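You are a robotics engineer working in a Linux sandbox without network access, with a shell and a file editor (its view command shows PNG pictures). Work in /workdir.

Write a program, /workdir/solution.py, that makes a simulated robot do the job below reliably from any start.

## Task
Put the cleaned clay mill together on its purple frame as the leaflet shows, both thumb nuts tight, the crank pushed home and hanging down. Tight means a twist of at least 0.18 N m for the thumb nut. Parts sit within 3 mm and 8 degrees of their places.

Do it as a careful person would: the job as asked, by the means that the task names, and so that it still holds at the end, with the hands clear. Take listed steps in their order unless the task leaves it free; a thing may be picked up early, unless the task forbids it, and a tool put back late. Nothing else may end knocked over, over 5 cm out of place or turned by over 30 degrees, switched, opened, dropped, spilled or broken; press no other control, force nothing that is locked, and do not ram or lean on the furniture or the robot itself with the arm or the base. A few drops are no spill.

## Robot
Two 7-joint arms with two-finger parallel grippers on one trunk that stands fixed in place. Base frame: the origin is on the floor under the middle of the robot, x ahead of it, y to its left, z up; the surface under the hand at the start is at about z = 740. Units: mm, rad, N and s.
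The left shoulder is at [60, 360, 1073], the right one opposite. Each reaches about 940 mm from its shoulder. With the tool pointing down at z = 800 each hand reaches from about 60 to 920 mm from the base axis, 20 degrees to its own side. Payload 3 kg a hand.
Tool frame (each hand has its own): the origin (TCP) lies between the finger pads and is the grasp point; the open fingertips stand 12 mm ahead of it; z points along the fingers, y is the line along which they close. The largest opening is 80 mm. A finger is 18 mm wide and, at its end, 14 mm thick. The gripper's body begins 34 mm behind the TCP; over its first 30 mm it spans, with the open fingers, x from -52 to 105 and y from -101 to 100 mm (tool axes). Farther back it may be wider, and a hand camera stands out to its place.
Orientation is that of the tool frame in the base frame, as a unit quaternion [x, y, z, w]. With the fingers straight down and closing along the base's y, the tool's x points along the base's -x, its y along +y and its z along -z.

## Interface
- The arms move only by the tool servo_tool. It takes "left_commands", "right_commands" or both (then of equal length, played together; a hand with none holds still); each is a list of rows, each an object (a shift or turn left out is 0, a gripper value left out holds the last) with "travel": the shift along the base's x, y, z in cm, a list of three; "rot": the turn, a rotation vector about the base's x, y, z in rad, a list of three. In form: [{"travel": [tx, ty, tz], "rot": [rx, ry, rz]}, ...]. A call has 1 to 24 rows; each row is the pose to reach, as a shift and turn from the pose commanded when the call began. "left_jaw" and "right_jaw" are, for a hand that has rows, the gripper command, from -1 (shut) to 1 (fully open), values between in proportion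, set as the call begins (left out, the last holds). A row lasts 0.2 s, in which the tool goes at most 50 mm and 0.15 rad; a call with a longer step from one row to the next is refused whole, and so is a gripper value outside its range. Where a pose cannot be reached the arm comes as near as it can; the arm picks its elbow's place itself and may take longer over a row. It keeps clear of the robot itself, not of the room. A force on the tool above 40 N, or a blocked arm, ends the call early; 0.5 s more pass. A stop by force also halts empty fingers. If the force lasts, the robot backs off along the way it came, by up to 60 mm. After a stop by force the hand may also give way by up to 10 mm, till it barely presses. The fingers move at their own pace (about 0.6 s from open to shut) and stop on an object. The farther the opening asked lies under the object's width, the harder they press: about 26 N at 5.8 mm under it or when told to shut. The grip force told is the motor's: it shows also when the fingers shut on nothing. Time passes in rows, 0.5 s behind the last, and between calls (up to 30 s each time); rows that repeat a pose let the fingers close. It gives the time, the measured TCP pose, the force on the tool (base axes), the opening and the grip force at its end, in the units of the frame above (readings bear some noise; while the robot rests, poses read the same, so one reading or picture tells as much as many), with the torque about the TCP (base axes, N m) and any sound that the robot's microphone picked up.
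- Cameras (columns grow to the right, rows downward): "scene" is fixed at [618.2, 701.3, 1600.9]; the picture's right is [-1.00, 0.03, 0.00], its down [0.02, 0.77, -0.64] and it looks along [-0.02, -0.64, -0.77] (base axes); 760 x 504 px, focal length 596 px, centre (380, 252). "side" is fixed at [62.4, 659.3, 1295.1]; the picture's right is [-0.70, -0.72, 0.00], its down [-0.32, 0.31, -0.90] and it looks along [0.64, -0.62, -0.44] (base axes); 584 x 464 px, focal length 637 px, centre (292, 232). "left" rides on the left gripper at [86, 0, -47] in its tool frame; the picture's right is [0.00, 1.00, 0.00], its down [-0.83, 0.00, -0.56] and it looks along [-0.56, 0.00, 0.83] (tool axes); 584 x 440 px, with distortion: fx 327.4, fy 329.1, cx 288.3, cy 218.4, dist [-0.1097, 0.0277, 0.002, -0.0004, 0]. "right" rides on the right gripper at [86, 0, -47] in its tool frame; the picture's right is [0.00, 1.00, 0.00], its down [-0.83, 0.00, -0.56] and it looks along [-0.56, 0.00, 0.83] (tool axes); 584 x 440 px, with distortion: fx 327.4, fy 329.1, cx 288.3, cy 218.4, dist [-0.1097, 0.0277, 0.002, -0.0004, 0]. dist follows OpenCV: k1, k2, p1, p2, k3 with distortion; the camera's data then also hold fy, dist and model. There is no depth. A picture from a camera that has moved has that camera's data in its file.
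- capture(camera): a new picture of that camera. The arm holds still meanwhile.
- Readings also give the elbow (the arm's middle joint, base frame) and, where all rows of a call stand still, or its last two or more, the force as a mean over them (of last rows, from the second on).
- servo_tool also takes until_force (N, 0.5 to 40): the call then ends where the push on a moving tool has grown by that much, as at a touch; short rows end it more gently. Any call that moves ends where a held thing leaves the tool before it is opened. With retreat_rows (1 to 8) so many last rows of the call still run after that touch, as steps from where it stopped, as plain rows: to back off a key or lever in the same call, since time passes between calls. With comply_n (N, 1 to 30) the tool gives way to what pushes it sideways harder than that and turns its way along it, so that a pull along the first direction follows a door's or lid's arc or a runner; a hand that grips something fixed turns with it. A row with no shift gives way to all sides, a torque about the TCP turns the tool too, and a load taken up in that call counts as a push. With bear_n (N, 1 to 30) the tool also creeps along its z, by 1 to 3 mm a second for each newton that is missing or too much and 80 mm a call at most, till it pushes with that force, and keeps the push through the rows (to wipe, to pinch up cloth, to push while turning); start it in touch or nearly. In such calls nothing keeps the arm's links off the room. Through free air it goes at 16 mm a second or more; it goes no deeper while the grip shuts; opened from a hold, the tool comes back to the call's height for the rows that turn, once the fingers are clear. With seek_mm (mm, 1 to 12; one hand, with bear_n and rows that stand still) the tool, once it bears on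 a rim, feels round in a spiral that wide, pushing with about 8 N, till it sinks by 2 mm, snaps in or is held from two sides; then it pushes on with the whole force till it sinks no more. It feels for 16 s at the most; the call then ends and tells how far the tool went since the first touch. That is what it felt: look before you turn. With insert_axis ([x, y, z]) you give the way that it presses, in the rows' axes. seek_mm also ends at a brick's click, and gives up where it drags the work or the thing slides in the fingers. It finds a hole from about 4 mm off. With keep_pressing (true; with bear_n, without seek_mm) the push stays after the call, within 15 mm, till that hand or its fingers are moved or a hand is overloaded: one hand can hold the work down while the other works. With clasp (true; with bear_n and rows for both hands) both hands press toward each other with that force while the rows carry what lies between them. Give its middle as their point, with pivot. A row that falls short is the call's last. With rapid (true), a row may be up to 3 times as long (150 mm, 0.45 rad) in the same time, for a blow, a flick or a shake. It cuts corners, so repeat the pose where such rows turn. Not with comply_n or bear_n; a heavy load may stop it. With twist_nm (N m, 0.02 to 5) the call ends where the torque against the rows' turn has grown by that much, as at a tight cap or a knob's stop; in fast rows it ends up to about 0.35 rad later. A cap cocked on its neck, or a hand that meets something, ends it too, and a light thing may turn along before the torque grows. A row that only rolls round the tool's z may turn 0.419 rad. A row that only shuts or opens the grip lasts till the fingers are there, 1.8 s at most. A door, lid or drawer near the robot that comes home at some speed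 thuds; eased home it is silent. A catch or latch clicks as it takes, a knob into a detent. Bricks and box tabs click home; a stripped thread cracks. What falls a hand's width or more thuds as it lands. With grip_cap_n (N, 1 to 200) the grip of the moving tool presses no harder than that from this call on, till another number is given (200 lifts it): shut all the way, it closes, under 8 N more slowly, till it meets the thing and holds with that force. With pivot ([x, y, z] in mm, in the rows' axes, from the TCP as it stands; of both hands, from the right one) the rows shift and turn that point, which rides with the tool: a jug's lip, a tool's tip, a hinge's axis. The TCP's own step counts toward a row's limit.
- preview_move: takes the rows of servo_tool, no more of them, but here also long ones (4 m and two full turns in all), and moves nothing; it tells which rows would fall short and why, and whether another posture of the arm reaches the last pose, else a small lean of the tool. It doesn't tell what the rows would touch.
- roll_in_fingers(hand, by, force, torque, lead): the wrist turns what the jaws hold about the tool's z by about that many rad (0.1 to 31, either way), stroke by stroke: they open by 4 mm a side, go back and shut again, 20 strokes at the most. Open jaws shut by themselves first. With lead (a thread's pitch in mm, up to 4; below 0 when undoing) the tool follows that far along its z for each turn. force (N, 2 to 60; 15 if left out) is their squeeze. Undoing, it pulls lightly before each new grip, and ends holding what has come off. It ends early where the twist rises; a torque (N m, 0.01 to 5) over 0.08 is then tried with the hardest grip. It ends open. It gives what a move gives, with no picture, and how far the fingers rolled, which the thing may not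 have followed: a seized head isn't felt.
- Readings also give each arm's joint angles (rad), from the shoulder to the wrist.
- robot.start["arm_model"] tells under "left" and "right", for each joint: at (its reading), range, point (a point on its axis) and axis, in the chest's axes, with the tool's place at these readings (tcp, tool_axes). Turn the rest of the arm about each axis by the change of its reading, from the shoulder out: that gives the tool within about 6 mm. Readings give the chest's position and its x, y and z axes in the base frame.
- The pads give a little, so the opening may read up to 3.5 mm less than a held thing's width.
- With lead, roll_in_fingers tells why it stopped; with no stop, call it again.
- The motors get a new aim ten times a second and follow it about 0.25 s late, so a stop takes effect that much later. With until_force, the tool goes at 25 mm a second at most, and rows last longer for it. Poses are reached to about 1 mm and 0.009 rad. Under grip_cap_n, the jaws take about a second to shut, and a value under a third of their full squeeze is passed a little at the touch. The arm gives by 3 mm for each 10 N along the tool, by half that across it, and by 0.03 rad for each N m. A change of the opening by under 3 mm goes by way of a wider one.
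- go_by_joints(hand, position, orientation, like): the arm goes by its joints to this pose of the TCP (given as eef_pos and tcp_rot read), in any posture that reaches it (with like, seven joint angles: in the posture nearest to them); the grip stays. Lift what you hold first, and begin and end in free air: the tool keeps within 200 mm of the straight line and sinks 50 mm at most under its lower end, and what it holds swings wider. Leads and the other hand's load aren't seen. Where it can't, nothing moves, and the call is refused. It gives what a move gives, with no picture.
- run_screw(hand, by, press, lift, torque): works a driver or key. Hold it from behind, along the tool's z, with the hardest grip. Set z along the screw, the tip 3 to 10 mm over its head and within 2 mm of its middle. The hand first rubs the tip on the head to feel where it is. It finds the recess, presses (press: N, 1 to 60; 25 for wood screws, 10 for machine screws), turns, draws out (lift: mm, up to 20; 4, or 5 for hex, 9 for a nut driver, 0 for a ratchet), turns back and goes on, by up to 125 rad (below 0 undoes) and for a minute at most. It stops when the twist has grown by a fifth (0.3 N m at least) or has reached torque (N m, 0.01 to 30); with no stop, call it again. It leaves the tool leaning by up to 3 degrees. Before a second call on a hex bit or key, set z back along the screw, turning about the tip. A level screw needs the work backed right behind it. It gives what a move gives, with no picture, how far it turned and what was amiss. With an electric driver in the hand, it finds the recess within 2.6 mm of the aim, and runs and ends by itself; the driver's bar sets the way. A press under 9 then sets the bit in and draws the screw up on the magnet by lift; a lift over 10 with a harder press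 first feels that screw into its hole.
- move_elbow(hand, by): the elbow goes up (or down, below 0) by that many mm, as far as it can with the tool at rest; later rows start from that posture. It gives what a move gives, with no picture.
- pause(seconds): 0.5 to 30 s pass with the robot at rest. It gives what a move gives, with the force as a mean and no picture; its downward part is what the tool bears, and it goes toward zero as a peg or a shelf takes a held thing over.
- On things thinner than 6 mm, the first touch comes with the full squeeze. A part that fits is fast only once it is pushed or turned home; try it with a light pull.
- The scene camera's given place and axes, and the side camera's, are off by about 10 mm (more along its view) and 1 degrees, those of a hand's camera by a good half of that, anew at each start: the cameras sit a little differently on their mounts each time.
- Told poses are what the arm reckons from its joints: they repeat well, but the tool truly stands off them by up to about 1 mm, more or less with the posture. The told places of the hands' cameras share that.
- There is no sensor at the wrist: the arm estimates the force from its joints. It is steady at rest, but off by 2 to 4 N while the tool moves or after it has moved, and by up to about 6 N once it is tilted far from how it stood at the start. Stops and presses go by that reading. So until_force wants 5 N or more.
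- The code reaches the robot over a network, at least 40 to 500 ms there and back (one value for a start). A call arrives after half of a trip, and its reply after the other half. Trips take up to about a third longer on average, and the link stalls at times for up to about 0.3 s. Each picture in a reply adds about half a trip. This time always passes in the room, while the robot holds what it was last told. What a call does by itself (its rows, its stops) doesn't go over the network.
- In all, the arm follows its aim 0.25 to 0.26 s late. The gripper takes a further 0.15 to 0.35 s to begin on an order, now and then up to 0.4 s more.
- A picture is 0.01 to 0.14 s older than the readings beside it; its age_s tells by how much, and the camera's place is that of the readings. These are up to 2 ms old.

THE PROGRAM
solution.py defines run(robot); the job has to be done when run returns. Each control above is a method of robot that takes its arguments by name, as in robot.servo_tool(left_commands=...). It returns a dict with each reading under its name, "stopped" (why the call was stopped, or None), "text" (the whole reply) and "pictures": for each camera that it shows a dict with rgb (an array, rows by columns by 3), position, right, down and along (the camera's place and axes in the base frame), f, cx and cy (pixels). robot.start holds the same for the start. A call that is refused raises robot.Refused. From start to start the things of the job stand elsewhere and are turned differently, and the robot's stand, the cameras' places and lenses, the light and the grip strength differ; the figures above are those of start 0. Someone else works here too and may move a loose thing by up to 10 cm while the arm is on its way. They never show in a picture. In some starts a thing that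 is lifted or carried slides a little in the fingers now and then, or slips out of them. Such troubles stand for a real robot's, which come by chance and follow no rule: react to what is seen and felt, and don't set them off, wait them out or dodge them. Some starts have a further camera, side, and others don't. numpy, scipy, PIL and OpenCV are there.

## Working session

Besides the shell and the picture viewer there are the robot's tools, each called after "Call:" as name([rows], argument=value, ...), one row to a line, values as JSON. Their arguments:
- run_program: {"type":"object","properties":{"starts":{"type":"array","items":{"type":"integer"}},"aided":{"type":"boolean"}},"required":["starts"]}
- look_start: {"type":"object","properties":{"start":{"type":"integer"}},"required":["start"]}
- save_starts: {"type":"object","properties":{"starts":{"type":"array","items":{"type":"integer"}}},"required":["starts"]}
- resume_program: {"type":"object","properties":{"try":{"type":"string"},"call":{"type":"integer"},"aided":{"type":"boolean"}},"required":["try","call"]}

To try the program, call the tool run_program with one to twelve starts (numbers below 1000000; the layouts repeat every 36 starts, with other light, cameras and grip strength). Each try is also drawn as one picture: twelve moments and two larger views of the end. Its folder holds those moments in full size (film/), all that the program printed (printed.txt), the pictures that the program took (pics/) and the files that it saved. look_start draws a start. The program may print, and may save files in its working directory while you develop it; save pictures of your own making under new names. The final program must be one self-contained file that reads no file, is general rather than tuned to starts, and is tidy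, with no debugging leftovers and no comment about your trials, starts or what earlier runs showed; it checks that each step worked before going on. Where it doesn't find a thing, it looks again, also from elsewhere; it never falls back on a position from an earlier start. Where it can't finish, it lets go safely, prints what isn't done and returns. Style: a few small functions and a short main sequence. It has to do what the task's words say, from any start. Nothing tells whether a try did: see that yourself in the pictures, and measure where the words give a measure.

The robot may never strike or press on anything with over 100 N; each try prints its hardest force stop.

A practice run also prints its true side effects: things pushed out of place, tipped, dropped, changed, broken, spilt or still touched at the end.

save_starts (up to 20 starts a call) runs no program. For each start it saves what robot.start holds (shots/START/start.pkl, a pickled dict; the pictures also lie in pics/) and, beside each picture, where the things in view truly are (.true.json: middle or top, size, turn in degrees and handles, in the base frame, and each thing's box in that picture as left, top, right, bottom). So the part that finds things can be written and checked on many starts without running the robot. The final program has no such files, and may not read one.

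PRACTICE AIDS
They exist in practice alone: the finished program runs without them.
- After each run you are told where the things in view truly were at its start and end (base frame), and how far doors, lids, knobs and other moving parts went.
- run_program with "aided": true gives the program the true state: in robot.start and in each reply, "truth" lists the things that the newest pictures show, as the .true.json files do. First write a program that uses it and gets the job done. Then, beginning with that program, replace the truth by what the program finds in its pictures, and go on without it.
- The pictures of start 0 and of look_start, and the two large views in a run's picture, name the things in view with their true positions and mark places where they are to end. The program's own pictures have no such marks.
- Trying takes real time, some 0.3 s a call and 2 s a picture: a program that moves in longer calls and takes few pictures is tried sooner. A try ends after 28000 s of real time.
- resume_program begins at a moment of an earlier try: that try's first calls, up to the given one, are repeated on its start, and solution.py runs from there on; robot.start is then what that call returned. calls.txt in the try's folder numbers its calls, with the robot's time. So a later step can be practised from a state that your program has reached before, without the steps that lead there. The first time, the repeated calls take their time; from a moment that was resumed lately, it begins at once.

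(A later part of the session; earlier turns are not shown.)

```bash
cd /workdir && ls && wc -l src/*.py && cat build.sh && grep -n "def \|^class " src/[a-h]_*.py | head -250
```

```text
build.sh
cases.py
ed.py
jt.py
lg.sh
lib0.py
log.txt
mz.py
off.py
pics
replay.py
runs
shots
show.py
solution.py
src
start0
t1.py
t10.py
t2.py
t3.py
t4.py
t5.py
t6.py
t7.py
t8.py
t9.py
tmp
tools_montage.py
truth.py
v0.py
   199 src/a_geometry.py
    51 src/b_things.py
   309 src/c_vision.py
   243 src/d_arm.py
   283 src/e_workplace.py
   203 src/f_grips.py
   196 src/g_handling.py
   216 src/h_steps.py
    80 src/y_debug.py
    31 src/z_drop.py
    21 src/z_survey_test.py
    37 src/z_try.py
    52 src/z_try012.py
  1921 total
#!/bin/bash
cd /workdir; cat src/[a-h]_*.py "$@" > solution.py; python -m pyflakes solution.py 2>/dev/null | grep -v "unused\|redefinition" ; python -c "import solution"
src/a_geometry.py:19:def shift(x=0.0, y=0.0, z=0.0):
src/a_geometry.py:25:def turn(axis, degrees):
src/a_geometry.py:29:def twist(six):
src/a_geometry.py:36:def inverse(pose):
src/a_geometry.py:43:def apply(pose, points):
src/a_geometry.py:47:def unit(vector):
src/a_geometry.py:51:def ramp(value, low, high):
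src/a_geometry.py:55:def gap(start, end):
src/a_geometry.py:60:def between(start, end, share):
src/a_geometry.py:65:def pivoted(pose, change, axes):
src/a_geometry.py:72:def box(x, y, z):
src/a_geometry.py:77:def circle(centre, axis, radius, count):
src/a_geometry.py:85:def along(start, end, pitch, least=1):
src/a_geometry.py:90:def distance_to_boxes(points, boxes):
src/a_geometry.py:100:def lowest(boxes, pose):
src/a_geometry.py:104:def distance_to_line(points, start, end):
src/a_geometry.py:109:class Shape:
src/a_geometry.py:115:    def __init__(self, boxes=(), rods=(), rings=(), pitch=3.0, least=1, sharp=None, colour=None):
src/a_geometry.py:129:    def _struts(solid):
src/a_geometry.py:134:    def _box_edges(self, least):
src/a_geometry.py:147:    def skin(self):
src/a_geometry.py:160:    def apart(self, one, other):
src/a_geometry.py:165:    def hides(self, points, eye, grow=-0.3):
src/a_geometry.py:184:    def outline(self, eye):
src/b_things.py:12:def cheek_boxes(side):
src/b_things.py:22:def unchamfered(points, _):
src/c_vision.py:13:def fingers(opening):
src/c_vision.py:18:class View:
src/c_vision.py:21:    def __init__(self, arm, picture):
src/c_vision.py:33:    def tool(self):
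src/c_vision.py:37:    def pose(self):
src/c_vision.py:40:    def pixels(self, points):
src/c_vision.py:51:    def project(self, points):
src/c_vision.py:55:    def tone(self):
src/c_vision.py:59:    def colours(self):
src/c_vision.py:76:    def shows(self, colour):
src/c_vision.py:79:    def silhouette(self, shape, in_camera, grow=0):
src/c_vision.py:88:    def open_sight(self, screens=(), colour=None):
src/c_vision.py:97:    def sees(self, points, screens):
src/c_vision.py:100:    def edges_in_sight(self, shape, pose, screens):
src/c_vision.py:103:    def find_edges(self, pixels, normals, reach, colour=None):
src/c_vision.py:119:def sample(image, pixels, blend=cv2.INTER_LINEAR, border=cv2.BORDER_CONSTANT):
src/c_vision.py:127:def covered(points, eye, screens, grow=-0.3):
src/c_vision.py:135:def match_edges(view, shape, in_camera, reach, colour, screens):
src/c_vision.py:150:def fit(views, in_camera, spread, stages, screens=()):
src/c_vision.py:159:    def misfit(x):
src/c_vision.py:177:def refine(views, shape, pose, spread, stages, screens=(), about=None):
src/c_vision.py:186:def filled(views, shape, pose, colour, screens, unseen=0.0):
src/c_vision.py:196:def shows_through(view, shape, pose, frame, screens):
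src/c_vision.py:203:def table_layer(height):
src/c_vision.py:207:def table_maps(view, colour, heights, screens):
src/c_vision.py:218:def footprint(shape, pose, half):
src/c_vision.py:227:def search(views, shape, lie, colour, heights, yaws, screens=(), count=1):
src/c_vision.py:248:def descend(rows, costs_of, steps, stages, limits=(-np.inf, np.inf)):
src/c_vision.py:263:def rummage(views, shape, colour, near, screens):
src/c_vision.py:270:    def evidence(points):
src/c_vision.py:275:    def doubt(sixes):
src/c_vision.py:288:def across_mill(shape):
src/c_vision.py:294:def clutter(views, screens):
src/d_arm.py:16:class Trouble(Exception):
src/d_arm.py:20:def hand_pose(point, yaw=0.0, pitch=0.0, roll=0.0):
src/d_arm.py:25:def looking(point, distance, yaw, dip):
src/d_arm.py:32:class Arm:
src/d_arm.py:40:    def __init__(self, robot, name, readings):
src/d_arm.py:52:    def tool(self):
src/d_arm.py:58:    def angles(self):
src/d_arm.py:62:    def contorted(self):
src/d_arm.py:67:    def opening(self):
src/d_arm.py:71:    def torque(self):
src/d_arm.py:76:    def empty(self):
src/d_arm.py:80:    def loads(self):
src/d_arm.py:83:    def skin(self, tool, opening=None):
src/d_arm.py:88:    def look(self):
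src/d_arm.py:91:    def call(self, control, **options):
src/d_arm.py:99:    def servo(self, poses, opening=None, **options):
src/d_arm.py:111:    def roll(self, **options):
src/d_arm.py:115:    def rise(self, most=np.inf):
src/d_arm.py:120:    def unwind(self):
src/d_arm.py:129:    def straighten(self):
src/d_arm.py:137:    def set_jaws(self, opening, **options):
src/d_arm.py:140:    def distance(self, pose):
src/d_arm.py:143:    def heading(self, pose):
src/d_arm.py:151:    def line(self, start, end, speed=200.0):
src/d_arm.py:165:    def follow(self, path, **options):
src/d_arm.py:174:    def move(self, *goals, speed=200.0, opening=None):
src/d_arm.py:181:    def feel(self, goal, force=8.0, speed=25.0):
src/d_arm.py:187:    def joints_at(self, angles):
src/d_arm.py:202:    def postures(self, goals):
src/d_arm.py:221:    def room(self, poses, openings, cloud, loads=()):
src/e_workplace.py:40:class Part:
src/e_workplace.py:43:    def __init__(self, kind, pose=None):
src/e_workplace.py:47:    def lose(self, near, why="is lost"):
src/e_workplace.py:52:class Workplace:
src/e_workplace.py:58:    def __init__(self, robot):
src/e_workplace.py:67:    def other(self, arm):
src/e_workplace.py:71:    def holder(self):
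src/e_workplace.py:74:    def loose(self, *names):
src/e_workplace.py:77:    def open_seats(self, name):
src/e_workplace.py:80:    def things(self, but=None):
src/e_workplace.py:85:    def screens(self, but=None):
src/e_workplace.py:88:    def cloud(self, but=None):
src/e_workplace.py:92:    def waypoints(self, arm, goal):
src/e_workplace.py:102:    def route(self, arm, goal, opening, cloud):
src/e_workplace.py:108:        def effort(a, b):
src/e_workplace.py:113:        def squeeze(a, b):
src/e_workplace.py:129:    def travel(self, arm, goal, opening=None):
src/e_workplace.py:144:    def park(self, arm):
src/e_workplace.py:148:    def supported(self, shape, pose):
src/e_workplace.py:156:    def find(self, part, views, anyhow=False):
src/e_workplace.py:178:    def confirm(self, part, view, spread=(3, 3, 0.05, 0.01, 0.01, 2)):
src/e_workplace.py:186:    def look_at_mill(self, arm):
src/e_workplace.py:196:def told_bias(views):
src/e_workplace.py:202:def calibrate(arm, views, frame):
src/e_workplace.py:214:def look_from(arm, poses):
src/e_workplace.py:223:def overview(arm):
src/e_workplace.py:228:def survey(place):
src/e_workplace.py:258:def look_round(place, point):
src/e_workplace.py:271:def locate(place, part):
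src/f_grips.py:9:class Grip:
src/f_grips.py:16:    def __init__(self, point, width, yaw, numbers, limits, axes=np.eye(4), centred=False, plumb=False, extra=0):
src/f_grips.py:28:    def off(self, distance):
src/f_grips.py:33:def grips(point, width, yaws, pitches=(0,), rolls=(0,), slides=(0,), skews=(0,), **manner):
src/f_grips.py:85:def strain(arm, moves, openings, cloud):
src/f_grips.py:100:def cost_to_pick(arm, options, pose, cloud):
src/f_grips.py:105:def best_grip(arm, options, pose, cloud):
src/f_grips.py:115:def best_turn(arm, hold, opening, seat, cloud):
src/f_grips.py:124:def plan_fitting(place, parts, seat):
src/f_grips.py:137:def upright_grips(part):
src/f_grips.py:151:def plan_fetching(place, parts):
src/f_grips.py:159:def best_touch(arm, ridge, way, cloud):
src/f_grips.py:163:    def tool(spot, yaw, pitch, roll, opening):
src/f_grips.py:167:    def costs_of(rows):
src/f_grips.py:179:def ways_out(place, part):
src/f_grips.py:191:def plan_dragging(place, part):
src/g_handling.py:9:def close_on(arm, part, grip):
src/g_handling.py:29:def take(place, part, arm, grip):
src/g_handling.py:38:def drag(place, part, arm, touch, opening, way):
src/g_handling.py:48:def get_at(place, parts):
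src/g_handling.py:62:def see_load(place, arm, views):
src/g_handling.py:80:def let_go(arm, pose, play=7):
src/g_handling.py:88:def free_spots(place, arm, lies):
src/g_handling.py:104:def lowered(arm, tool):
src/g_handling.py:111:def put_aside(place, arm):
src/g_handling.py:129:def plan_handover(place, giver):
src/g_handling.py:147:def hand_over(place, giver, meeting, grip):
src/g_handling.py:165:def get_hold(place, seat):
src/g_handling.py:190:def found(place, *names):
src/h_steps.py:8:def line_up(place, arm, target):
src/h_steps.py:30:def insert(place, arm, sitting, seat):
src/h_steps.py:50:def wrench(arm, nut):
src/h_steps.py:68:def screw_down(place, arm, nut, seat):
src/h_steps.py:90:def hang_crank(place, arm, seat):
src/h_steps.py:109:def sits(kind, pose, due, tolerance=2.5):
src/h_steps.py:116:def check_seat(place, arm, part, seat):
src/h_steps.py:133:def fill(place, seat):
src/h_steps.py:151:def hemmed_in(place, part):
src/h_steps.py:159:def fetch_early(place):
src/h_steps.py:173:def regroup(place):
src/h_steps.py:183:def persist(step, place, *details):
src/h_steps.py:196:def withdraw(place):
src/h_steps.py:204:def run(robot):
```

```bash
cd /workdir && cat src/a_geometry.py src/b_things.py src/c_vision.py
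```

```text
import heapq
import itertools
from collections import namedtuple
from contextlib import suppress
from functools import cached_property

import cv2
import numpy as np
from scipy.ndimage import binary_erosion
from scipy.spatial import cKDTree
from scipy.spatial.transform import Rotation

X, Y, Z = np.eye(3)
RANDOM = np.random.default_rng(0)


# ---------------------------------------------------------------- poses (4 x 4, mm)

def shift(x=0.0, y=0.0, z=0.0):
    pose = np.eye(4)
    pose[:3, 3] = x, y, z
    return pose


def turn(axis, degrees):
    return twist([0, 0, 0, *(np.radians(degrees) * np.asarray(axis))])


def twist(six):
    """The pose given by a shift and a rotation vector."""
    pose = shift(*six[:3])
    pose[:3, :3] = cv2.Rodrigues(np.array(six[3:], float))[0]
    return pose


def inverse(pose):
    back = np.eye(4)
    back[:3, :3] = pose[:3, :3].T
    back[:3, 3] = -pose[:3, 3] @ pose[:3, :3]
    return back


def apply(pose, points):
    return np.asarray(points, float) @ pose[:3, :3].T + pose[:3, 3]


def unit(vector):
    return vector / (np.linalg.norm(vector, axis=-1, keepdims=True) + 1e-12)


def ramp(value, low, high):
    return np.clip((value - low) / (high - low), 0, 1)


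def gap(start, end):
    """The shift and the rotation vector, in base axes, that lead from one pose to another."""
    return end[:3, 3] - start[:3, 3], Rotation.from_matrix(end[:3, :3] @ start[:3, :3].T).as_rotvec()


def between(start, end, share):
    travel, rot = gap(start, end)
    return twist([*(start[:3, 3] + share * travel), *(share * rot)]) @ shift(*-start[:3, 3]) @ start


def pivoted(pose, change, axes):
    """A pose after a change that is given in other axes."""
    return axes @ change @ inverse(axes) @ pose


# ---------------------------------------------------------------- shapes

def box(x, y, z):
    """A box from three ranges; a single number stands for plus and minus that much."""
    return np.array([sorted(r) if np.ndim(r) else (-r, r) for r in (x, y, z)], float).T


def circle(centre, axis, radius, count):
    """Points on a circle, and their tangents."""
    u = unit(np.cross(axis, X if abs(axis[0]) < 0.9 else Y))
    angles = np.linspace(0, 2 * np.pi, count, endpoint=False)[:, None]
    spokes = np.cos(angles) * u + np.sin(angles) * np.cross(axis, u)
    return centre + radius * spokes, np.cross(axis, spokes)


def along(start, end, pitch, least=1):
    count = max(least, int(np.linalg.norm(np.subtract(end, start)) / pitch))
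    return start + np.subtract(end, start) * (np.arange(count)[:, None] + 0.5) / count


def distance_to_boxes(points, boxes):
    """Signed distance from points to the nearest of some boxes."""
    points, nearest = np.moveaxis(points, -1, 0).copy(), np.inf
    for low, high in boxes:
        x, y, z = (np.maximum(a - p, p - b) for p, a, b in zip(points, low, high))
        outside = np.sqrt(sum(np.maximum(beyond, 0) ** 2 for beyond in (x, y, z)))
        nearest = np.minimum(nearest, outside + np.minimum(np.maximum(np.maximum(x, y), z), 0))
    return nearest


def lowest(boxes, pose):
    return (np.asarray(boxes) * pose[2, :3]).min(1).sum(1).min() + pose[2, 3]


def distance_to_line(points, start, end):
    way = end - start
    return np.linalg.norm(points - start - np.outer(np.clip((points - start) @ way / (way @ way), 0, 1), way), axis=1)


class Shape:
    """A rigid thing made of boxes and rods (start, end, radius), with rings (centre, normal, radius) on its faces.

    sharp picks the box edges that show in pictures; with a colour, only the outline of that colour counts.
    """

    def __init__(self, boxes=(), rods=(), rings=(), pitch=3.0, least=1, sharp=None, colour=None):
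        self.boxes = np.reshape(boxes, (-1, 2, 3))
        self.rods = [(np.array(a, float), np.array(b, float), r) for a, b, r in rods]
        self.rings = [(np.array(c, float), np.array(n, float), r) for c, n, r in rings]
        self.pitch, self.colour = pitch, colour
        points, tangents = self._box_edges(least)
        keep = sharp(points, tangents) if sharp else slice(None)
        self.edges = points[keep], tangents[keep]
        self.solids = [np.array(list(itertools.product(*b.T))) for b in self.boxes]
        self.solids += [np.vstack([circle(c, unit(b - a), r, 16)[0] for c in (a, b)]) for a, b, r in self.rods]
        self.bounds = np.array([(solid.min(0), solid.max(0)) for solid in self.solids])
        self.hulls = [np.vstack([solid] + [along(p, q, 12) for p, q in self._struts(solid)]) for solid in self.solids]

    @staticmethod
    def _struts(solid):
        if len(solid) > 8:
            return zip(*np.split(solid, 2))
        return [(p, q) for p, q in itertools.combinations(solid, 2) if (p != q).sum() == 1]

    def _box_edges(self, least):
        points, tangents = [np.zeros((0, 3))], [np.zeros((0, 3))]
        for corners, axis, i, j in itertools.product(self.boxes, range(3), (0, 1), (0, 1)):
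            t, u, v = np.roll(np.eye(3), -axis, axis=0)
            foot = corners[i] * u + corners[j] * v
            line = along(foot + corners[0] * t, foot + corners[1] * t, self.pitch, least)
            around = line[:, None, None] + 0.1 * np.array([u + v, u - v, v - u, -u - v])[:, None]
            filled = ((around > self.boxes[:, 0]) & (around < self.boxes[:, 1])).all(3).any(2).sum(1)
            points.append(line[filled == 1])
            tangents.append(np.tile(t, (len(points[-1]), 1)))
        return np.vstack(points), np.vstack(tangents)

    @cached_property
    def skin(self):
        """Points all over the surface."""
        points = []
        for low, high in self.boxes:
            pitch = max(6, (high - low).max() / 25)
            grid = np.array(list(itertools.product(*(np.linspace(a, b, int((b - a) / pitch) + 2)
                                                     for a, b in zip(low, high)))))
            points.append(grid[((grid == low) | (grid == high)).any(1)])
        for start, end, radius in self.rods:
            points += [circle(centre, unit(end - start), radius, int(4 + 2 * radius))[0]
                       for centre in (start, *along(start, end, 8), end)]
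        return np.vstack(points)

    def apart(self, one, other):
        """How far the shape's corners are from each other, at the most, in two poses."""
        corners = np.vstack(self.solids)
        return np.linalg.norm(apply(one, corners) - apply(other, corners), axis=1).max()

    def hides(self, points, eye, grow=-0.3):
        """Which of the points this shape, grown by so much, covers from the eye."""
        rays = eye - points + 1e-9
        low = (self.boxes[:, 0] - grow - points[:, None]) / rays[:, None]
        high = (self.boxes[:, 1] + grow - points[:, None]) / rays[:, None]
        enter, leave = np.minimum(low, high).max(2), np.maximum(low, high).min(2)
        hidden = (np.maximum(enter, 0) < np.minimum(leave, 1)).any(1)
        for start, end, radius in self.rods:
            axis, length = unit(end - start), np.linalg.norm(end - start)
            height, climb = (points - start) @ axis, rays @ axis
            off, drift = points - start - np.outer(height, axis), rays - np.outer(climb, axis)
            a, b = (drift ** 2).sum(1), (off * drift).sum(1)
            root = np.sqrt(np.maximum(b * b - a * ((off ** 2).sum(1) - (radius + grow) ** 2), 0))
            caps = np.array([-grow - height, length + grow - height]) / climb
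            enter = np.maximum((-b - root) / a, caps.min(0))
            leave = np.minimum((-b + root) / a, caps.max(0))
            hidden |= np.maximum(enter, 0) < np.minimum(leave, 1)
        return hidden

    def outline(self, eye):
        """Points and tangents of the edges that show from the eye."""
        pieces = [self.edges]
        for start, end, radius in self.rods:
            axis = unit(end - start)
            pieces += [circle(cap, axis, radius, max(12, int(6.3 * radius / self.pitch))) for cap in (start, end)]
            out = eye - start - axis * ((eye - start) @ axis)
            near = radius / np.linalg.norm(out)
            for side in (-1, 1) if near < 1 else ():
                rim = radius * (near * unit(out) + side * np.sqrt(1 - near ** 2) * np.cross(axis, unit(out)))
                line = along(start + rim, end + rim, self.pitch)
                pieces.append((line, np.tile(axis, (len(line), 1))))
        pieces += [circle(c, n, r, 12) for c, n, r in self.rings if unit(eye - c) @ n > 0.3]
        points, tangents = (np.vstack(p) for p in zip(*pieces))
        seen = ~self.hides(points, eye)
        return points[seen], tangents[seen]


# ---------------------------------------------------------------- the mill
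# Its axes: x across the rollers, y along them and away from the crank, z up from the table.

TABLE = 740.0
CHEEK_TOP = 105.6
AXLE = 90.4
STUD_Y, STUD_TOP = 87.7, 124.5


def cheek_boxes(side):
    """One cheek with its two roller pockets and two scraper slots, all a little wider at the top."""
    pieces = [((0, 6.7), 76.75, CHEEK_TOP - 3), ((20.3, 39.6), 76.75, CHEEK_TOP - 3), ((44.1, 51.85), 76.75, CHEEK_TOP - 3),
              ((6.7, 20.3), 76.75, 84), ((39.6, 44.1), 76.75, 60), ((5.6, 21.4), 90.6, CHEEK_TOP),
              ((38.5, 45.2), 84.65, CHEEK_TOP)]
    half = [box(x, (y, 98.8), (6, top)) for x, y, top in pieces]
    half += [box(x, (76.75, 98.8), (CHEEK_TOP - 3, CHEEK_TOP)) for x in ((0, 5.6), (21.4, 38.5), (45.2, 51.85))]
    return [np.sort(one * (mirror, side, 1), axis=0) for one in half for mirror in (-1, 1)]


def unchamfered(points, _):
    return (points[:, 2] > 7) & ~((abs(points[:, 2] - CHEEK_TOP + 3) < 2.9) & (abs(points[:, 0]) < 50))


BASE = box(54, 104, (0, 6))
FRAME = Shape(cheek_boxes(-1) + cheek_boxes(1) + [BASE], sharp=unchamfered)
CHEEKS = Shape([box(51.85, (76.75 * s, 98.8 * s), (6, CHEEK_TOP)) for s in (-1, 1)])
PLATE = Shape([BASE, box(11, 125, (0, 7))])
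FRAME_BULK = Shape([*CHEEKS.boxes, *PLATE.boxes],
                   [((0, STUD_Y * s, CHEEK_TOP), (0, STUD_Y * s, STUD_TOP), 3) for s in (-1, 1)])
LEAFLET = Shape([box((0, 300), 210, (-2, 0))], pitch=8)
LEAFLET_LEAN = shift(z=3.5) @ turn(Y, -60)
LEAFLET_BULK = Shape([box((0, 300), 210, (-40, 0)), box((60, 150), 210, (-160, 0))], pitch=40)

REST = Shape([box(106, 70, (0, 6)), box(106, (45, 66), (0, 18)), box(106, (-66, -45), (0, 18))], pitch=40)

TRAY = Shape([box(28.3, 71.9, (6.5, 8.6)), box(27.2, 70.8, (-8.6, 6.5))], colour="yellow",
             sharp=lambda points, _: (abs(points[:, 0]) < 24) | (abs(points[:, 1]) < 67))
TRAY.skin = TRAY.skin[distance_to_boxes(TRAY.skin, [box(26, 69, (-7, 9))]) > 0]
ROLLER = Shape(rods=[((0, -75, 0), (0, 75, 0), 12.35), ((0, -90, 0), (0, 90, 0), 6.3)], pitch=2)
SCRAPER = Shape([box(1.9, 83.8, 22.5)], pitch=6, least=8)
COVER = Shape([box(51.8, 10.85, 4.85)], pitch=2,
              rings=[((x, 0, 5 * s), s * Z, r) for s in (-1, 1) for x, r in ((-30, 2.8), (0, 3.7), (30, 2.8))])
NUT = Shape(rods=[((0, 0, -3), (0, 0, 7.8), 13.4), ((0, 0, -7.8), (0, 0, -2), 8)],
            rings=[((0, 0, 8 * s), s * Z, 3.2) for s in (-1, 1)], pitch=2)
CRANK = Shape([box(5.8, (-12.8, -6.2), (-64.5, 0))], pitch=2,
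              rods=[((0, 0, 0), (0, 23, 0), 2.6), ((0, -15.7, 0), (0, 0, 0), 8.9), ((0, -52, -60), (0, -17, -60), 8.5)])
LOOKALIKES = {colour: {FRAME: of_frame, **{shape: [shape] for shape in (LEAFLET_BULK, *whole)}}
              for colour, of_frame, whole in (("yellow", [], [TRAY]), ("purple", [CHEEKS], [COVER]),
                                              ("black", [], [NUT, CRANK]), ("grey", [PLATE], [ROLLER, SCRAPER, NUT, CRANK]))}


# ---------------------------------------------------------------- pictures

CAMERA_IN_TOOL = shift(85.8, 0, -47.4) @ turn(Y, -34.19) @ turn(Z, 90)
LUMA_CHROMA = np.float32([[0.299, 0.587, 0.114], [-0.25, -0.5, 0.75], [0.75, -0.63, -0.12]])
WOOD = np.array([0.14, -0.27, 4.8])
CELL = 2.0
TABLE_GRID = np.dstack(np.meshgrid(np.arange(300, 1100, CELL), np.arange(-660, 560, CELL), indexing="ij"))
WITHIN_REACH = (np.linalg.norm(abs(TABLE_GRID) - (60, 360), axis=2) < 930) & (TABLE_GRID[..., 1] < 500)


def fingers(opening):
    spans = ((0, 14.5, (-4.5, 12)), (3, 22, (-14, -4.5)), (8, 27, (-34, -14)))
    return [box(9, (s * (opening / 2 + a), s * (opening / 2 + b)), z) for s in (-1, 1) for a, b, z in spans]


class View:
    """One picture of a hand camera, placed by the arm's calibration as it stands."""

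    def __init__(self, arm, picture):
        self.arm, self.rgb, self.fingers = arm, np.asarray(picture["rgb"]), Shape(fingers(arm.opening), pitch=30)
        self.told = shift(*picture["position"])
        axes = np.transpose([picture["right"], picture["down"], picture["along"]])
        self.told[:3, :3] = Rotation.from_matrix(axes).as_matrix()
        self.focal = np.array([picture["f"], picture.get("fy", picture["f"])])
        self.centre = np.array([picture["cx"], picture["cy"]])
        self.lens = [float(k) for k in picture.get("dist", np.zeros(5))]
        self.offset = (arm.tool - self.told @ inverse(CAMERA_IN_TOOL))[:3, 3]
        self.correction = np.eye(4)

    @property
    def tool(self):
        return self.correction @ shift(*self.arm.bias[:3]) @ self.told @ shift(*self.arm.bias[3:]) @ inverse(CAMERA_IN_TOOL)

    @property
    def pose(self):
        return self.tool @ CAMERA_IN_TOOL @ self.arm.mount

    def pixels(self, points):
        """Pixels of points that are given in the camera's axes."""
        x, y, depth = np.moveaxis(points, -1, 0)
        depth = np.maximum(depth, np.hypot(x, y) / 2 + 1e-3)
        x, y = x / depth, y / depth
        k1, k2, p1, p2, k3 = self.lens
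        r = x * x + y * y
        gain = 1 + r * (k1 + r * (k2 + r * k3))
        bent = [x * gain + 2 * p1 * x * y + p2 * (r + 2 * x * x), y * gain + 2 * p2 * x * y + p1 * (r + 2 * y * y)]
        return np.stack(bent, -1) * self.focal + self.centre

    def project(self, points):
        return self.pixels(np.float32(apply(inverse(self.pose), points)))

    @cached_property
    def tone(self):
        return cv2.GaussianBlur(self.rgb.astype(np.float32), (0, 0), 0.6) @ LUMA_CHROMA.T

    @cached_property
    def colours(self):
        """How much (0 to 255) each pixel looks like each material, with the table's wood as the white balance."""
        logs = np.log(cv2.GaussianBlur(self.rgb.astype(np.float32), (0, 0), 0.9) + 8)
        tints = np.dstack([logs[..., 0] - logs[..., 1], logs[..., 2] - logs[..., 1], logs.mean(2)])
        some, wood = tints[::4, ::4].reshape(-1, 3), WOOD
        for spread in (0.14, 0.08):
            like = some[(abs(some[:, :2] - wood[:2]) < spread).all(1)]
            wood = np.median(like, axis=0) if len(like) > 0.1 * len(some) else wood
        red, blue, light = np.moveaxis(tints - np.float32(wood), 2, 0)
        purple = ramp(blue + 1.7 * red, 0.12, 0.28) * ramp(blue, 0.18, 0.3)
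        green = ramp(-red, 0.22, 0.28)
        grey = ramp(blue - red, 0.1, 0.24) * (1 - purple) * (1 - green)
        ridge = ramp(cv2.morphologyEx(light, cv2.MORPH_TOPHAT, np.ones((15, 15))), 0.08, 0.25)
        shares = {"purple": purple, "yellow": ramp(-blue, 0.2, 0.4), "grey": grey, "bright line": ridge * grey ** 0.5,
                  "black": grey * ramp(-light, 0.3, 0.55), "not wood": ramp(abs(blue - red), 0.14, 0.26)}
        return {colour: np.uint8(share * 255) for colour, share in shares.items()}

    def shows(self, colour):
        return self.colours[colour] / np.float32(255)

    def silhouette(self, shape, in_camera, grow=0):
        mask = np.zeros(self.rgb.shape[:2], np.uint8)
        for hull in shape.hulls:
            points = apply(in_camera, hull)
            pixels = self.pixels(points[points[:, 2] > 5])
            if len(pixels) > 2:
                cv2.fillConvexPoly(mask, cv2.convexHull(np.int32(pixels * 8)), 1, shift=3)
        return cv2.dilate(mask, np.ones((2 * grow + 1,) * 2, np.uint8))

    def open_sight(self, screens=(), colour=None):
        """1 where neither the fingers show nor any of the screens (shape, pose), or any that might pass for the colour."""
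        own = self.silhouette(self.fingers, inverse(CAMERA_IN_TOOL @ self.arm.mount),
                              3 if self.arm.frame is not None else 25)
        for shape, pose in screens:
            for piece in [shape] if colour is None else LOOKALIKES[colour].get(shape, ()):
                own |= self.silhouette(piece, inverse(self.pose) @ pose, 2)
        return np.pad(1 - np.float32(own[3:-3, 3:-3]), 3)

    def sees(self, points, screens):
        return (sample(self.open_sight(), self.project(points)) > 0.99) & ~covered(points, self.pose[:3, 3], screens)

    def edges_in_sight(self, shape, pose, screens):
        return self.sees(apply(pose, shape.outline((inverse(pose) @ self.pose)[:3, 3])[0]), screens).sum()

    def find_edges(self, pixels, normals, reach, colour=None):
        """Offset along each normal to the likeliest edge (or to where the colour ends), and a trust in it."""
        steps = np.arange(-max(reach, 5) - 1.5, max(reach, 5) + 1.6, 0.5)
        across = pixels[:, None] + steps[:, None] * normals[:, None]
        image = self.shows(colour) if colour else self.tone
        profile = np.mean([sample(image, across + s * normals[:, None, ::-1] * (1, -1), cv2.INTER_CUBIC,
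                                  cv2.BORDER_REPLICATE) for s in (-1.5, 0, 1.5)], axis=0)
        slope = profile[:, :-2] - profile[:, 2:]
        slope = 30 * np.maximum(slope, 0) if colour else np.linalg.norm(slope, axis=2)
        before, here, after, steps = slope[:, :-2], slope[:, 1:-1], slope[:, 2:], steps[2:-2]
        peaks = here * ((here > before) & (here >= after))
        best = np.arange(len(pixels)), (peaks * np.exp(-0.7 * (steps / reach) ** 2) * (abs(steps) <= reach)).argmax(1)
        nudge = 0.25 * (after - before)[best] / np.maximum((2 * here - before - after)[best], 1e-3)
        return steps[best[1]] + np.clip(nudge, -0.25, 0.25), ramp(peaks[best] - np.quantile(here, 0.3, axis=1), 1.5, 7.5)


def sample(image, pixels, blend=cv2.INTER_LINEAR, border=cv2.BORDER_CONSTANT):
    if pixels.ndim == 2:
        return sample(image, pixels[None], blend, border)[0] if len(pixels) else np.zeros(0)
    return cv2.remap(image, np.float32(pixels), None, blend, borderMode=border)


# ---------------------------------------------------------------- fitting shapes to pictures

def covered(points, eye, screens, grow=-0.3):
    """Which of the points one of the screens (shape, pose) hides from the eye."""
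    hidden = np.zeros(len(points), bool)
    for shape, pose in screens:
        hidden |= shape.hides(apply(inverse(pose), points), apply(inverse(pose), eye), grow)
    return hidden


def match_edges(view, shape, in_camera, reach, colour, screens):
    """Pairs the shape's edge points with lines in the picture: points, normals, their offsets, trust."""
    points, tangents = shape.outline(inverse(in_camera)[:3, 3])
    pixels = view.pixels(apply(in_camera, points))
    normals = unit(view.pixels(apply(in_camera, points + 0.1 * tangents)) - pixels)[:, ::-1] * (1, -1)
    keep = view.sees(apply(view.pose @ in_camera, points), screens)
    if colour:
        body = np.float32(view.silhouette(shape, in_camera))
        outward = np.round(sample(body, pixels - 2.5 * normals) - sample(body, pixels + 2.5 * normals))
        normals, keep = normals * outward[:, None], keep & (outward != 0)
    points, pixels, normals = points[keep], pixels[keep], normals[keep]
    offsets, trust = view.find_edges(pixels, normals, reach, colour) if keep.any() else np.zeros((2, 0))
    return points, normals, (pixels * normals).sum(1) + offsets, trust


def fit(views, in_camera, spread, stages, screens=()):
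    """Finds the numbers x for which in_camera(x, view) lays a shape on the pictures' edges.

    spread is how far from zero each may be expected; a stage is (shape, reach in pixels, colour or None).
    Returns x and the share of the edges that the pictures bear out.
    """
    spread = np.asarray(spread, float)
    x = np.zeros(len(spread))

    def misfit(x):
        return np.concatenate([(view.pixels(apply(in_camera(x * spread, view), points)) * normals).sum(1) - offsets
                               for view, (points, normals, offsets, _) in zip(views, matches)])

    for shape, reach, colour in stages:
        matches = [match_edges(view, shape, in_camera(x * spread, view), reach, colour or shape.colour, screens)
                   for view in views]
        trust = np.concatenate([match[3] for match in matches])
        if len(trust) < 12:
            return x * spread, 0.0
        start, errors = x, misfit(x)
        slopes = np.transpose([(misfit(x + 1e-3 * step) - errors) / 1e-3 for step in np.eye(len(x))])
        for width in np.geomspace(reach / 1.5, reach / 5, 6):
            weighted = slopes.T * trust / (width ** 2 + (errors + slopes @ (x - start)) ** 2) / 4
            x = start - np.linalg.solve(weighted @ slopes + np.eye(len(x)), weighted @ errors + start)
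    return x * spread, np.mean(ramp(-abs(misfit(x)), -1.6, -0.8) * trust ** 0.5)


def refine(views, shape, pose, spread, stages, screens=(), about=None):
    """Fits a shape's pose. spread is three lengths and three angles in degrees, in the axes of about."""
    about = shift(*pose[:3, 3]) if about is None else about
    eyes, rest = {view: inverse(view.pose) @ about for view in views}, inverse(about) @ pose
    x, support = fit(views, lambda x, view: eyes[view] @ twist(x) @ rest, [*spread[:3], *np.radians(spread[3:])],
                     [(shape, *stage) for stage in stages], screens)
    return about @ twist(x) @ rest, support


def filled(views, shape, pose, colour, screens, unseen=0.0):
    """How much of the shape has the colour, as far as the views can tell; unseen is the answer where they cannot."""
    points, shown = apply(pose, shape.skin), []
    for view in views:
        pixels = view.project(points[view.sees(points, screens)])
        telling = sample(view.open_sight(screens, colour), pixels) > 0.99
        shown.extend(sample(cv2.dilate(view.shows(colour), np.ones((5, 5))), pixels[telling]))
    return np.mean(shown + [unseen] * (12 - len(shown)))


def shows_through(view, shape, pose, frame, screens):
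    """How much still shows of the frame's edges that a shape at that pose would hide."""
    points, _, _, trust = match_edges(view, FRAME, inverse(view.pose) @ frame, 2, None, screens)
    behind = covered(apply(frame, points), view.pose[:3, 3], [(shape, pose)], -1.8)
    return trust[behind].sum() / (behind.sum() + 5)


def table_layer(height):
    return np.dstack([TABLE_GRID, np.full(TABLE_GRID.shape[:2], TABLE + height)])


def table_maps(view, colour, heights, screens):
    """Seen from above: where the colour shows at all these heights, and how well each place is seen."""
    layers = [table_layer(height) for height in heights]
    pixels = [view.project(layer) for layer in layers]
    sight = view.open_sight(screens)
    rays = view.pose[:3, 3] - layers[0]
    detail = rays[..., 2] / np.linalg.norm(rays, axis=2) ** 3 * 500 ** 2
    return (np.min([sample(view.shows(colour), p) for p in pixels], axis=0),
            np.min([sample(sight, p) for p in pixels], axis=0) * np.float32(ramp(detail, 0.1, 2)))


def footprint(shape, pose, half):
    """The shape seen from above, on a square of table cells round the origin."""
    mask = np.zeros((2 * half + 1,) * 2, np.uint8)
    for solid in shape.solids:
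        corners = apply(pose, solid)[:, 1::-1] / CELL + half
        cv2.fillConvexPoly(mask, cv2.convexHull(np.int32(corners * 8)), 1, shift=3)
    return mask


def search(views, shape, lie, colour, heights, yaws, screens=(), count=1):
    """The likeliest poses, with their scores, of a shape that lies on the table in the given way."""
    maps = [table_maps(view, colour, heights, screens) for view in views]
    shown = sum(m * seen for m, seen in maps) / (sum(seen for _, seen in maps) + 0.02)
    half = int((np.linalg.norm(apply(lie, np.vstack(shape.solids))[:, :2], axis=1).max() + 18) / CELL)
    best, turned = np.full(shown.shape, -1.0), np.zeros(shown.shape)
    for yaw in yaws:
        body = footprint(shape, turn(Z, yaw) @ lie, half)
        ring = abs(cv2.distanceTransform(1 - body, cv2.DIST_L2, 3) * CELL - 12) <= 4
        score = cv2.filter2D(shown, -1, body / body.sum() - ring / ring.sum(), borderType=cv2.BORDER_CONSTANT)
        turned[score > best] = yaw
        best = np.maximum(best, score) * WITHIN_REACH
    found = []
    for _ in range(count):
        cell = np.unravel_index(best.argmax(), best.shape)
        found.append((shift(*TABLE_GRID[cell], TABLE) @ turn(Z, turned[cell]) @ lie, best[cell]))
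        near = apply(inverse(found[-1][0]), table_layer(lie[2, 3]))
        best[distance_to_boxes(near, shape.bounds) < 16] = -1
    return found


def descend(rows, costs_of, steps, stages, limits=(-np.inf, np.inf)):
    """Improves many rows of numbers side by side, by trial and error. Returns the best ones, sorted, and their costs.

    A stage tells how many rows are kept, how large the steps are and how many are tried.
    """
    random, costs = np.random.default_rng(0), costs_of(rows)
    for count, scale, tries in stages:
        rows, costs = rows[costs.argsort()[:count]], np.sort(costs)[:count]
        for _ in range(tries):
            tried = np.clip(rows + random.normal(0, scale, rows.shape) * steps * random.random(rows.shape), *limits)
            better = np.minimum(costs_of(tried), costs)
            rows, costs = np.where((better < costs)[:, None], tried, rows), better
    return rows[costs.argsort()], np.sort(costs)


def rummage(views, shape, colour, near, screens):
    """The likeliest poses of a shape that lies anyhow, anywhere round a point: those that the colour fills in all views."""
    random, images = np.random.default_rng(0), []
    for view in views:
        patches = cv2.morphologyEx(view.shows(colour), cv2.MORPH_TOPHAT, np.ones((91, 91))) * view.open_sight(screens, colour)
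        images.append(cv2.GaussianBlur(np.maximum(patches - 0.4, -0.4 * view.open_sight(screens)), (0, 0), 1.5))

    def evidence(points):
        shown = np.array([sample(image, view.project(points)) for view, image in zip(views, images)])
        agreed = np.maximum(shown, 0).mean(0) ** 2 / 0.6 + np.minimum(shown, 0).mean(0)
        return np.where(points[..., 2] > TABLE - 1, agreed, -0.4)

    def doubt(sixes):
        turned = Rotation.from_rotvec(sixes[:, 3:]).as_matrix() @ skin.T
        return -evidence(turned.swapaxes(1, 2) + sixes[:, None, :3]).mean(1)

    skin = random.permutation(shape.skin)[:80]
    spots = random.uniform((-260, -260, 0), (260, 260, 150), (800, 500, 3)) + (*near[:2], TABLE)
    spots = spots.reshape(-1, 3)[np.argsort(-evidence(spots), axis=None)[np.int32(random.random(12000) ** 2 * 500)]]
    turns = Rotation.random(len(spots), random_state=0)
    sixes = np.c_[spots - turns.apply(random.choice(skin, len(spots)) * 0.7), turns.as_rotvec()]
    sixes, _ = descend(sixes, doubt, (1, 1, 1, 0.03, 0.03, 0.03), ((800, 8, 40), (400, 4, 40), (150, 2, 40), (60, 0.7, 40)))
    return [twist(six) for six in sixes[:48:4]]


def across_mill(shape):
    """Rough poses of a shape that has fallen across the cheeks, if it is long enough for that."""
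    guesses = RANDOM.uniform((-40, 100, -15, 20), (40, 115, 15, 160), (30 * (shape.bounds.max() > 80), 4))
    return [shift(x, 0, z) @ turn(Z, yaw) @ turn(Y, roll) for x, z, yaw, roll in guesses]


def clutter(views, screens):
    """Points on whatever else stands on the table: where no view sees through to the wood."""
    floor, layers = table_layer(0), np.array([table_layer(height)[::4, ::4].copy() for height in range(0, 170, 12)])
    seen, open_floor, open_air = 0, False, False
    for view in views:
        sight, pixels = view.open_sight(screens), view.project(floor)
        wood = (1 - cv2.dilate(view.shows("not wood"), np.ones((3, 3)))) * sight
        seen += sample(sight, pixels)
        open_floor |= sample(wood, pixels) > 0.5
        open_air |= np.array([sample(wood, view.project(layer)) for layer in layers]) > 0.5
    solid = ~open_floor & (seen > 0.99)
    for shape, pose in screens:
        solid[solid] = distance_to_boxes(apply(inverse(pose), floor[solid]), shape.bounds) > 12
    solid = cv2.morphologyEx(np.uint8(solid), cv2.MORPH_OPEN, np.ones((7, 7)))[::4, ::4] > 0
    standing = np.logical_and.accumulate(solid & ~open_air)
    return layers[standing & ~binary_erosion(standing, border_value=1)] + 8 * Z
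```

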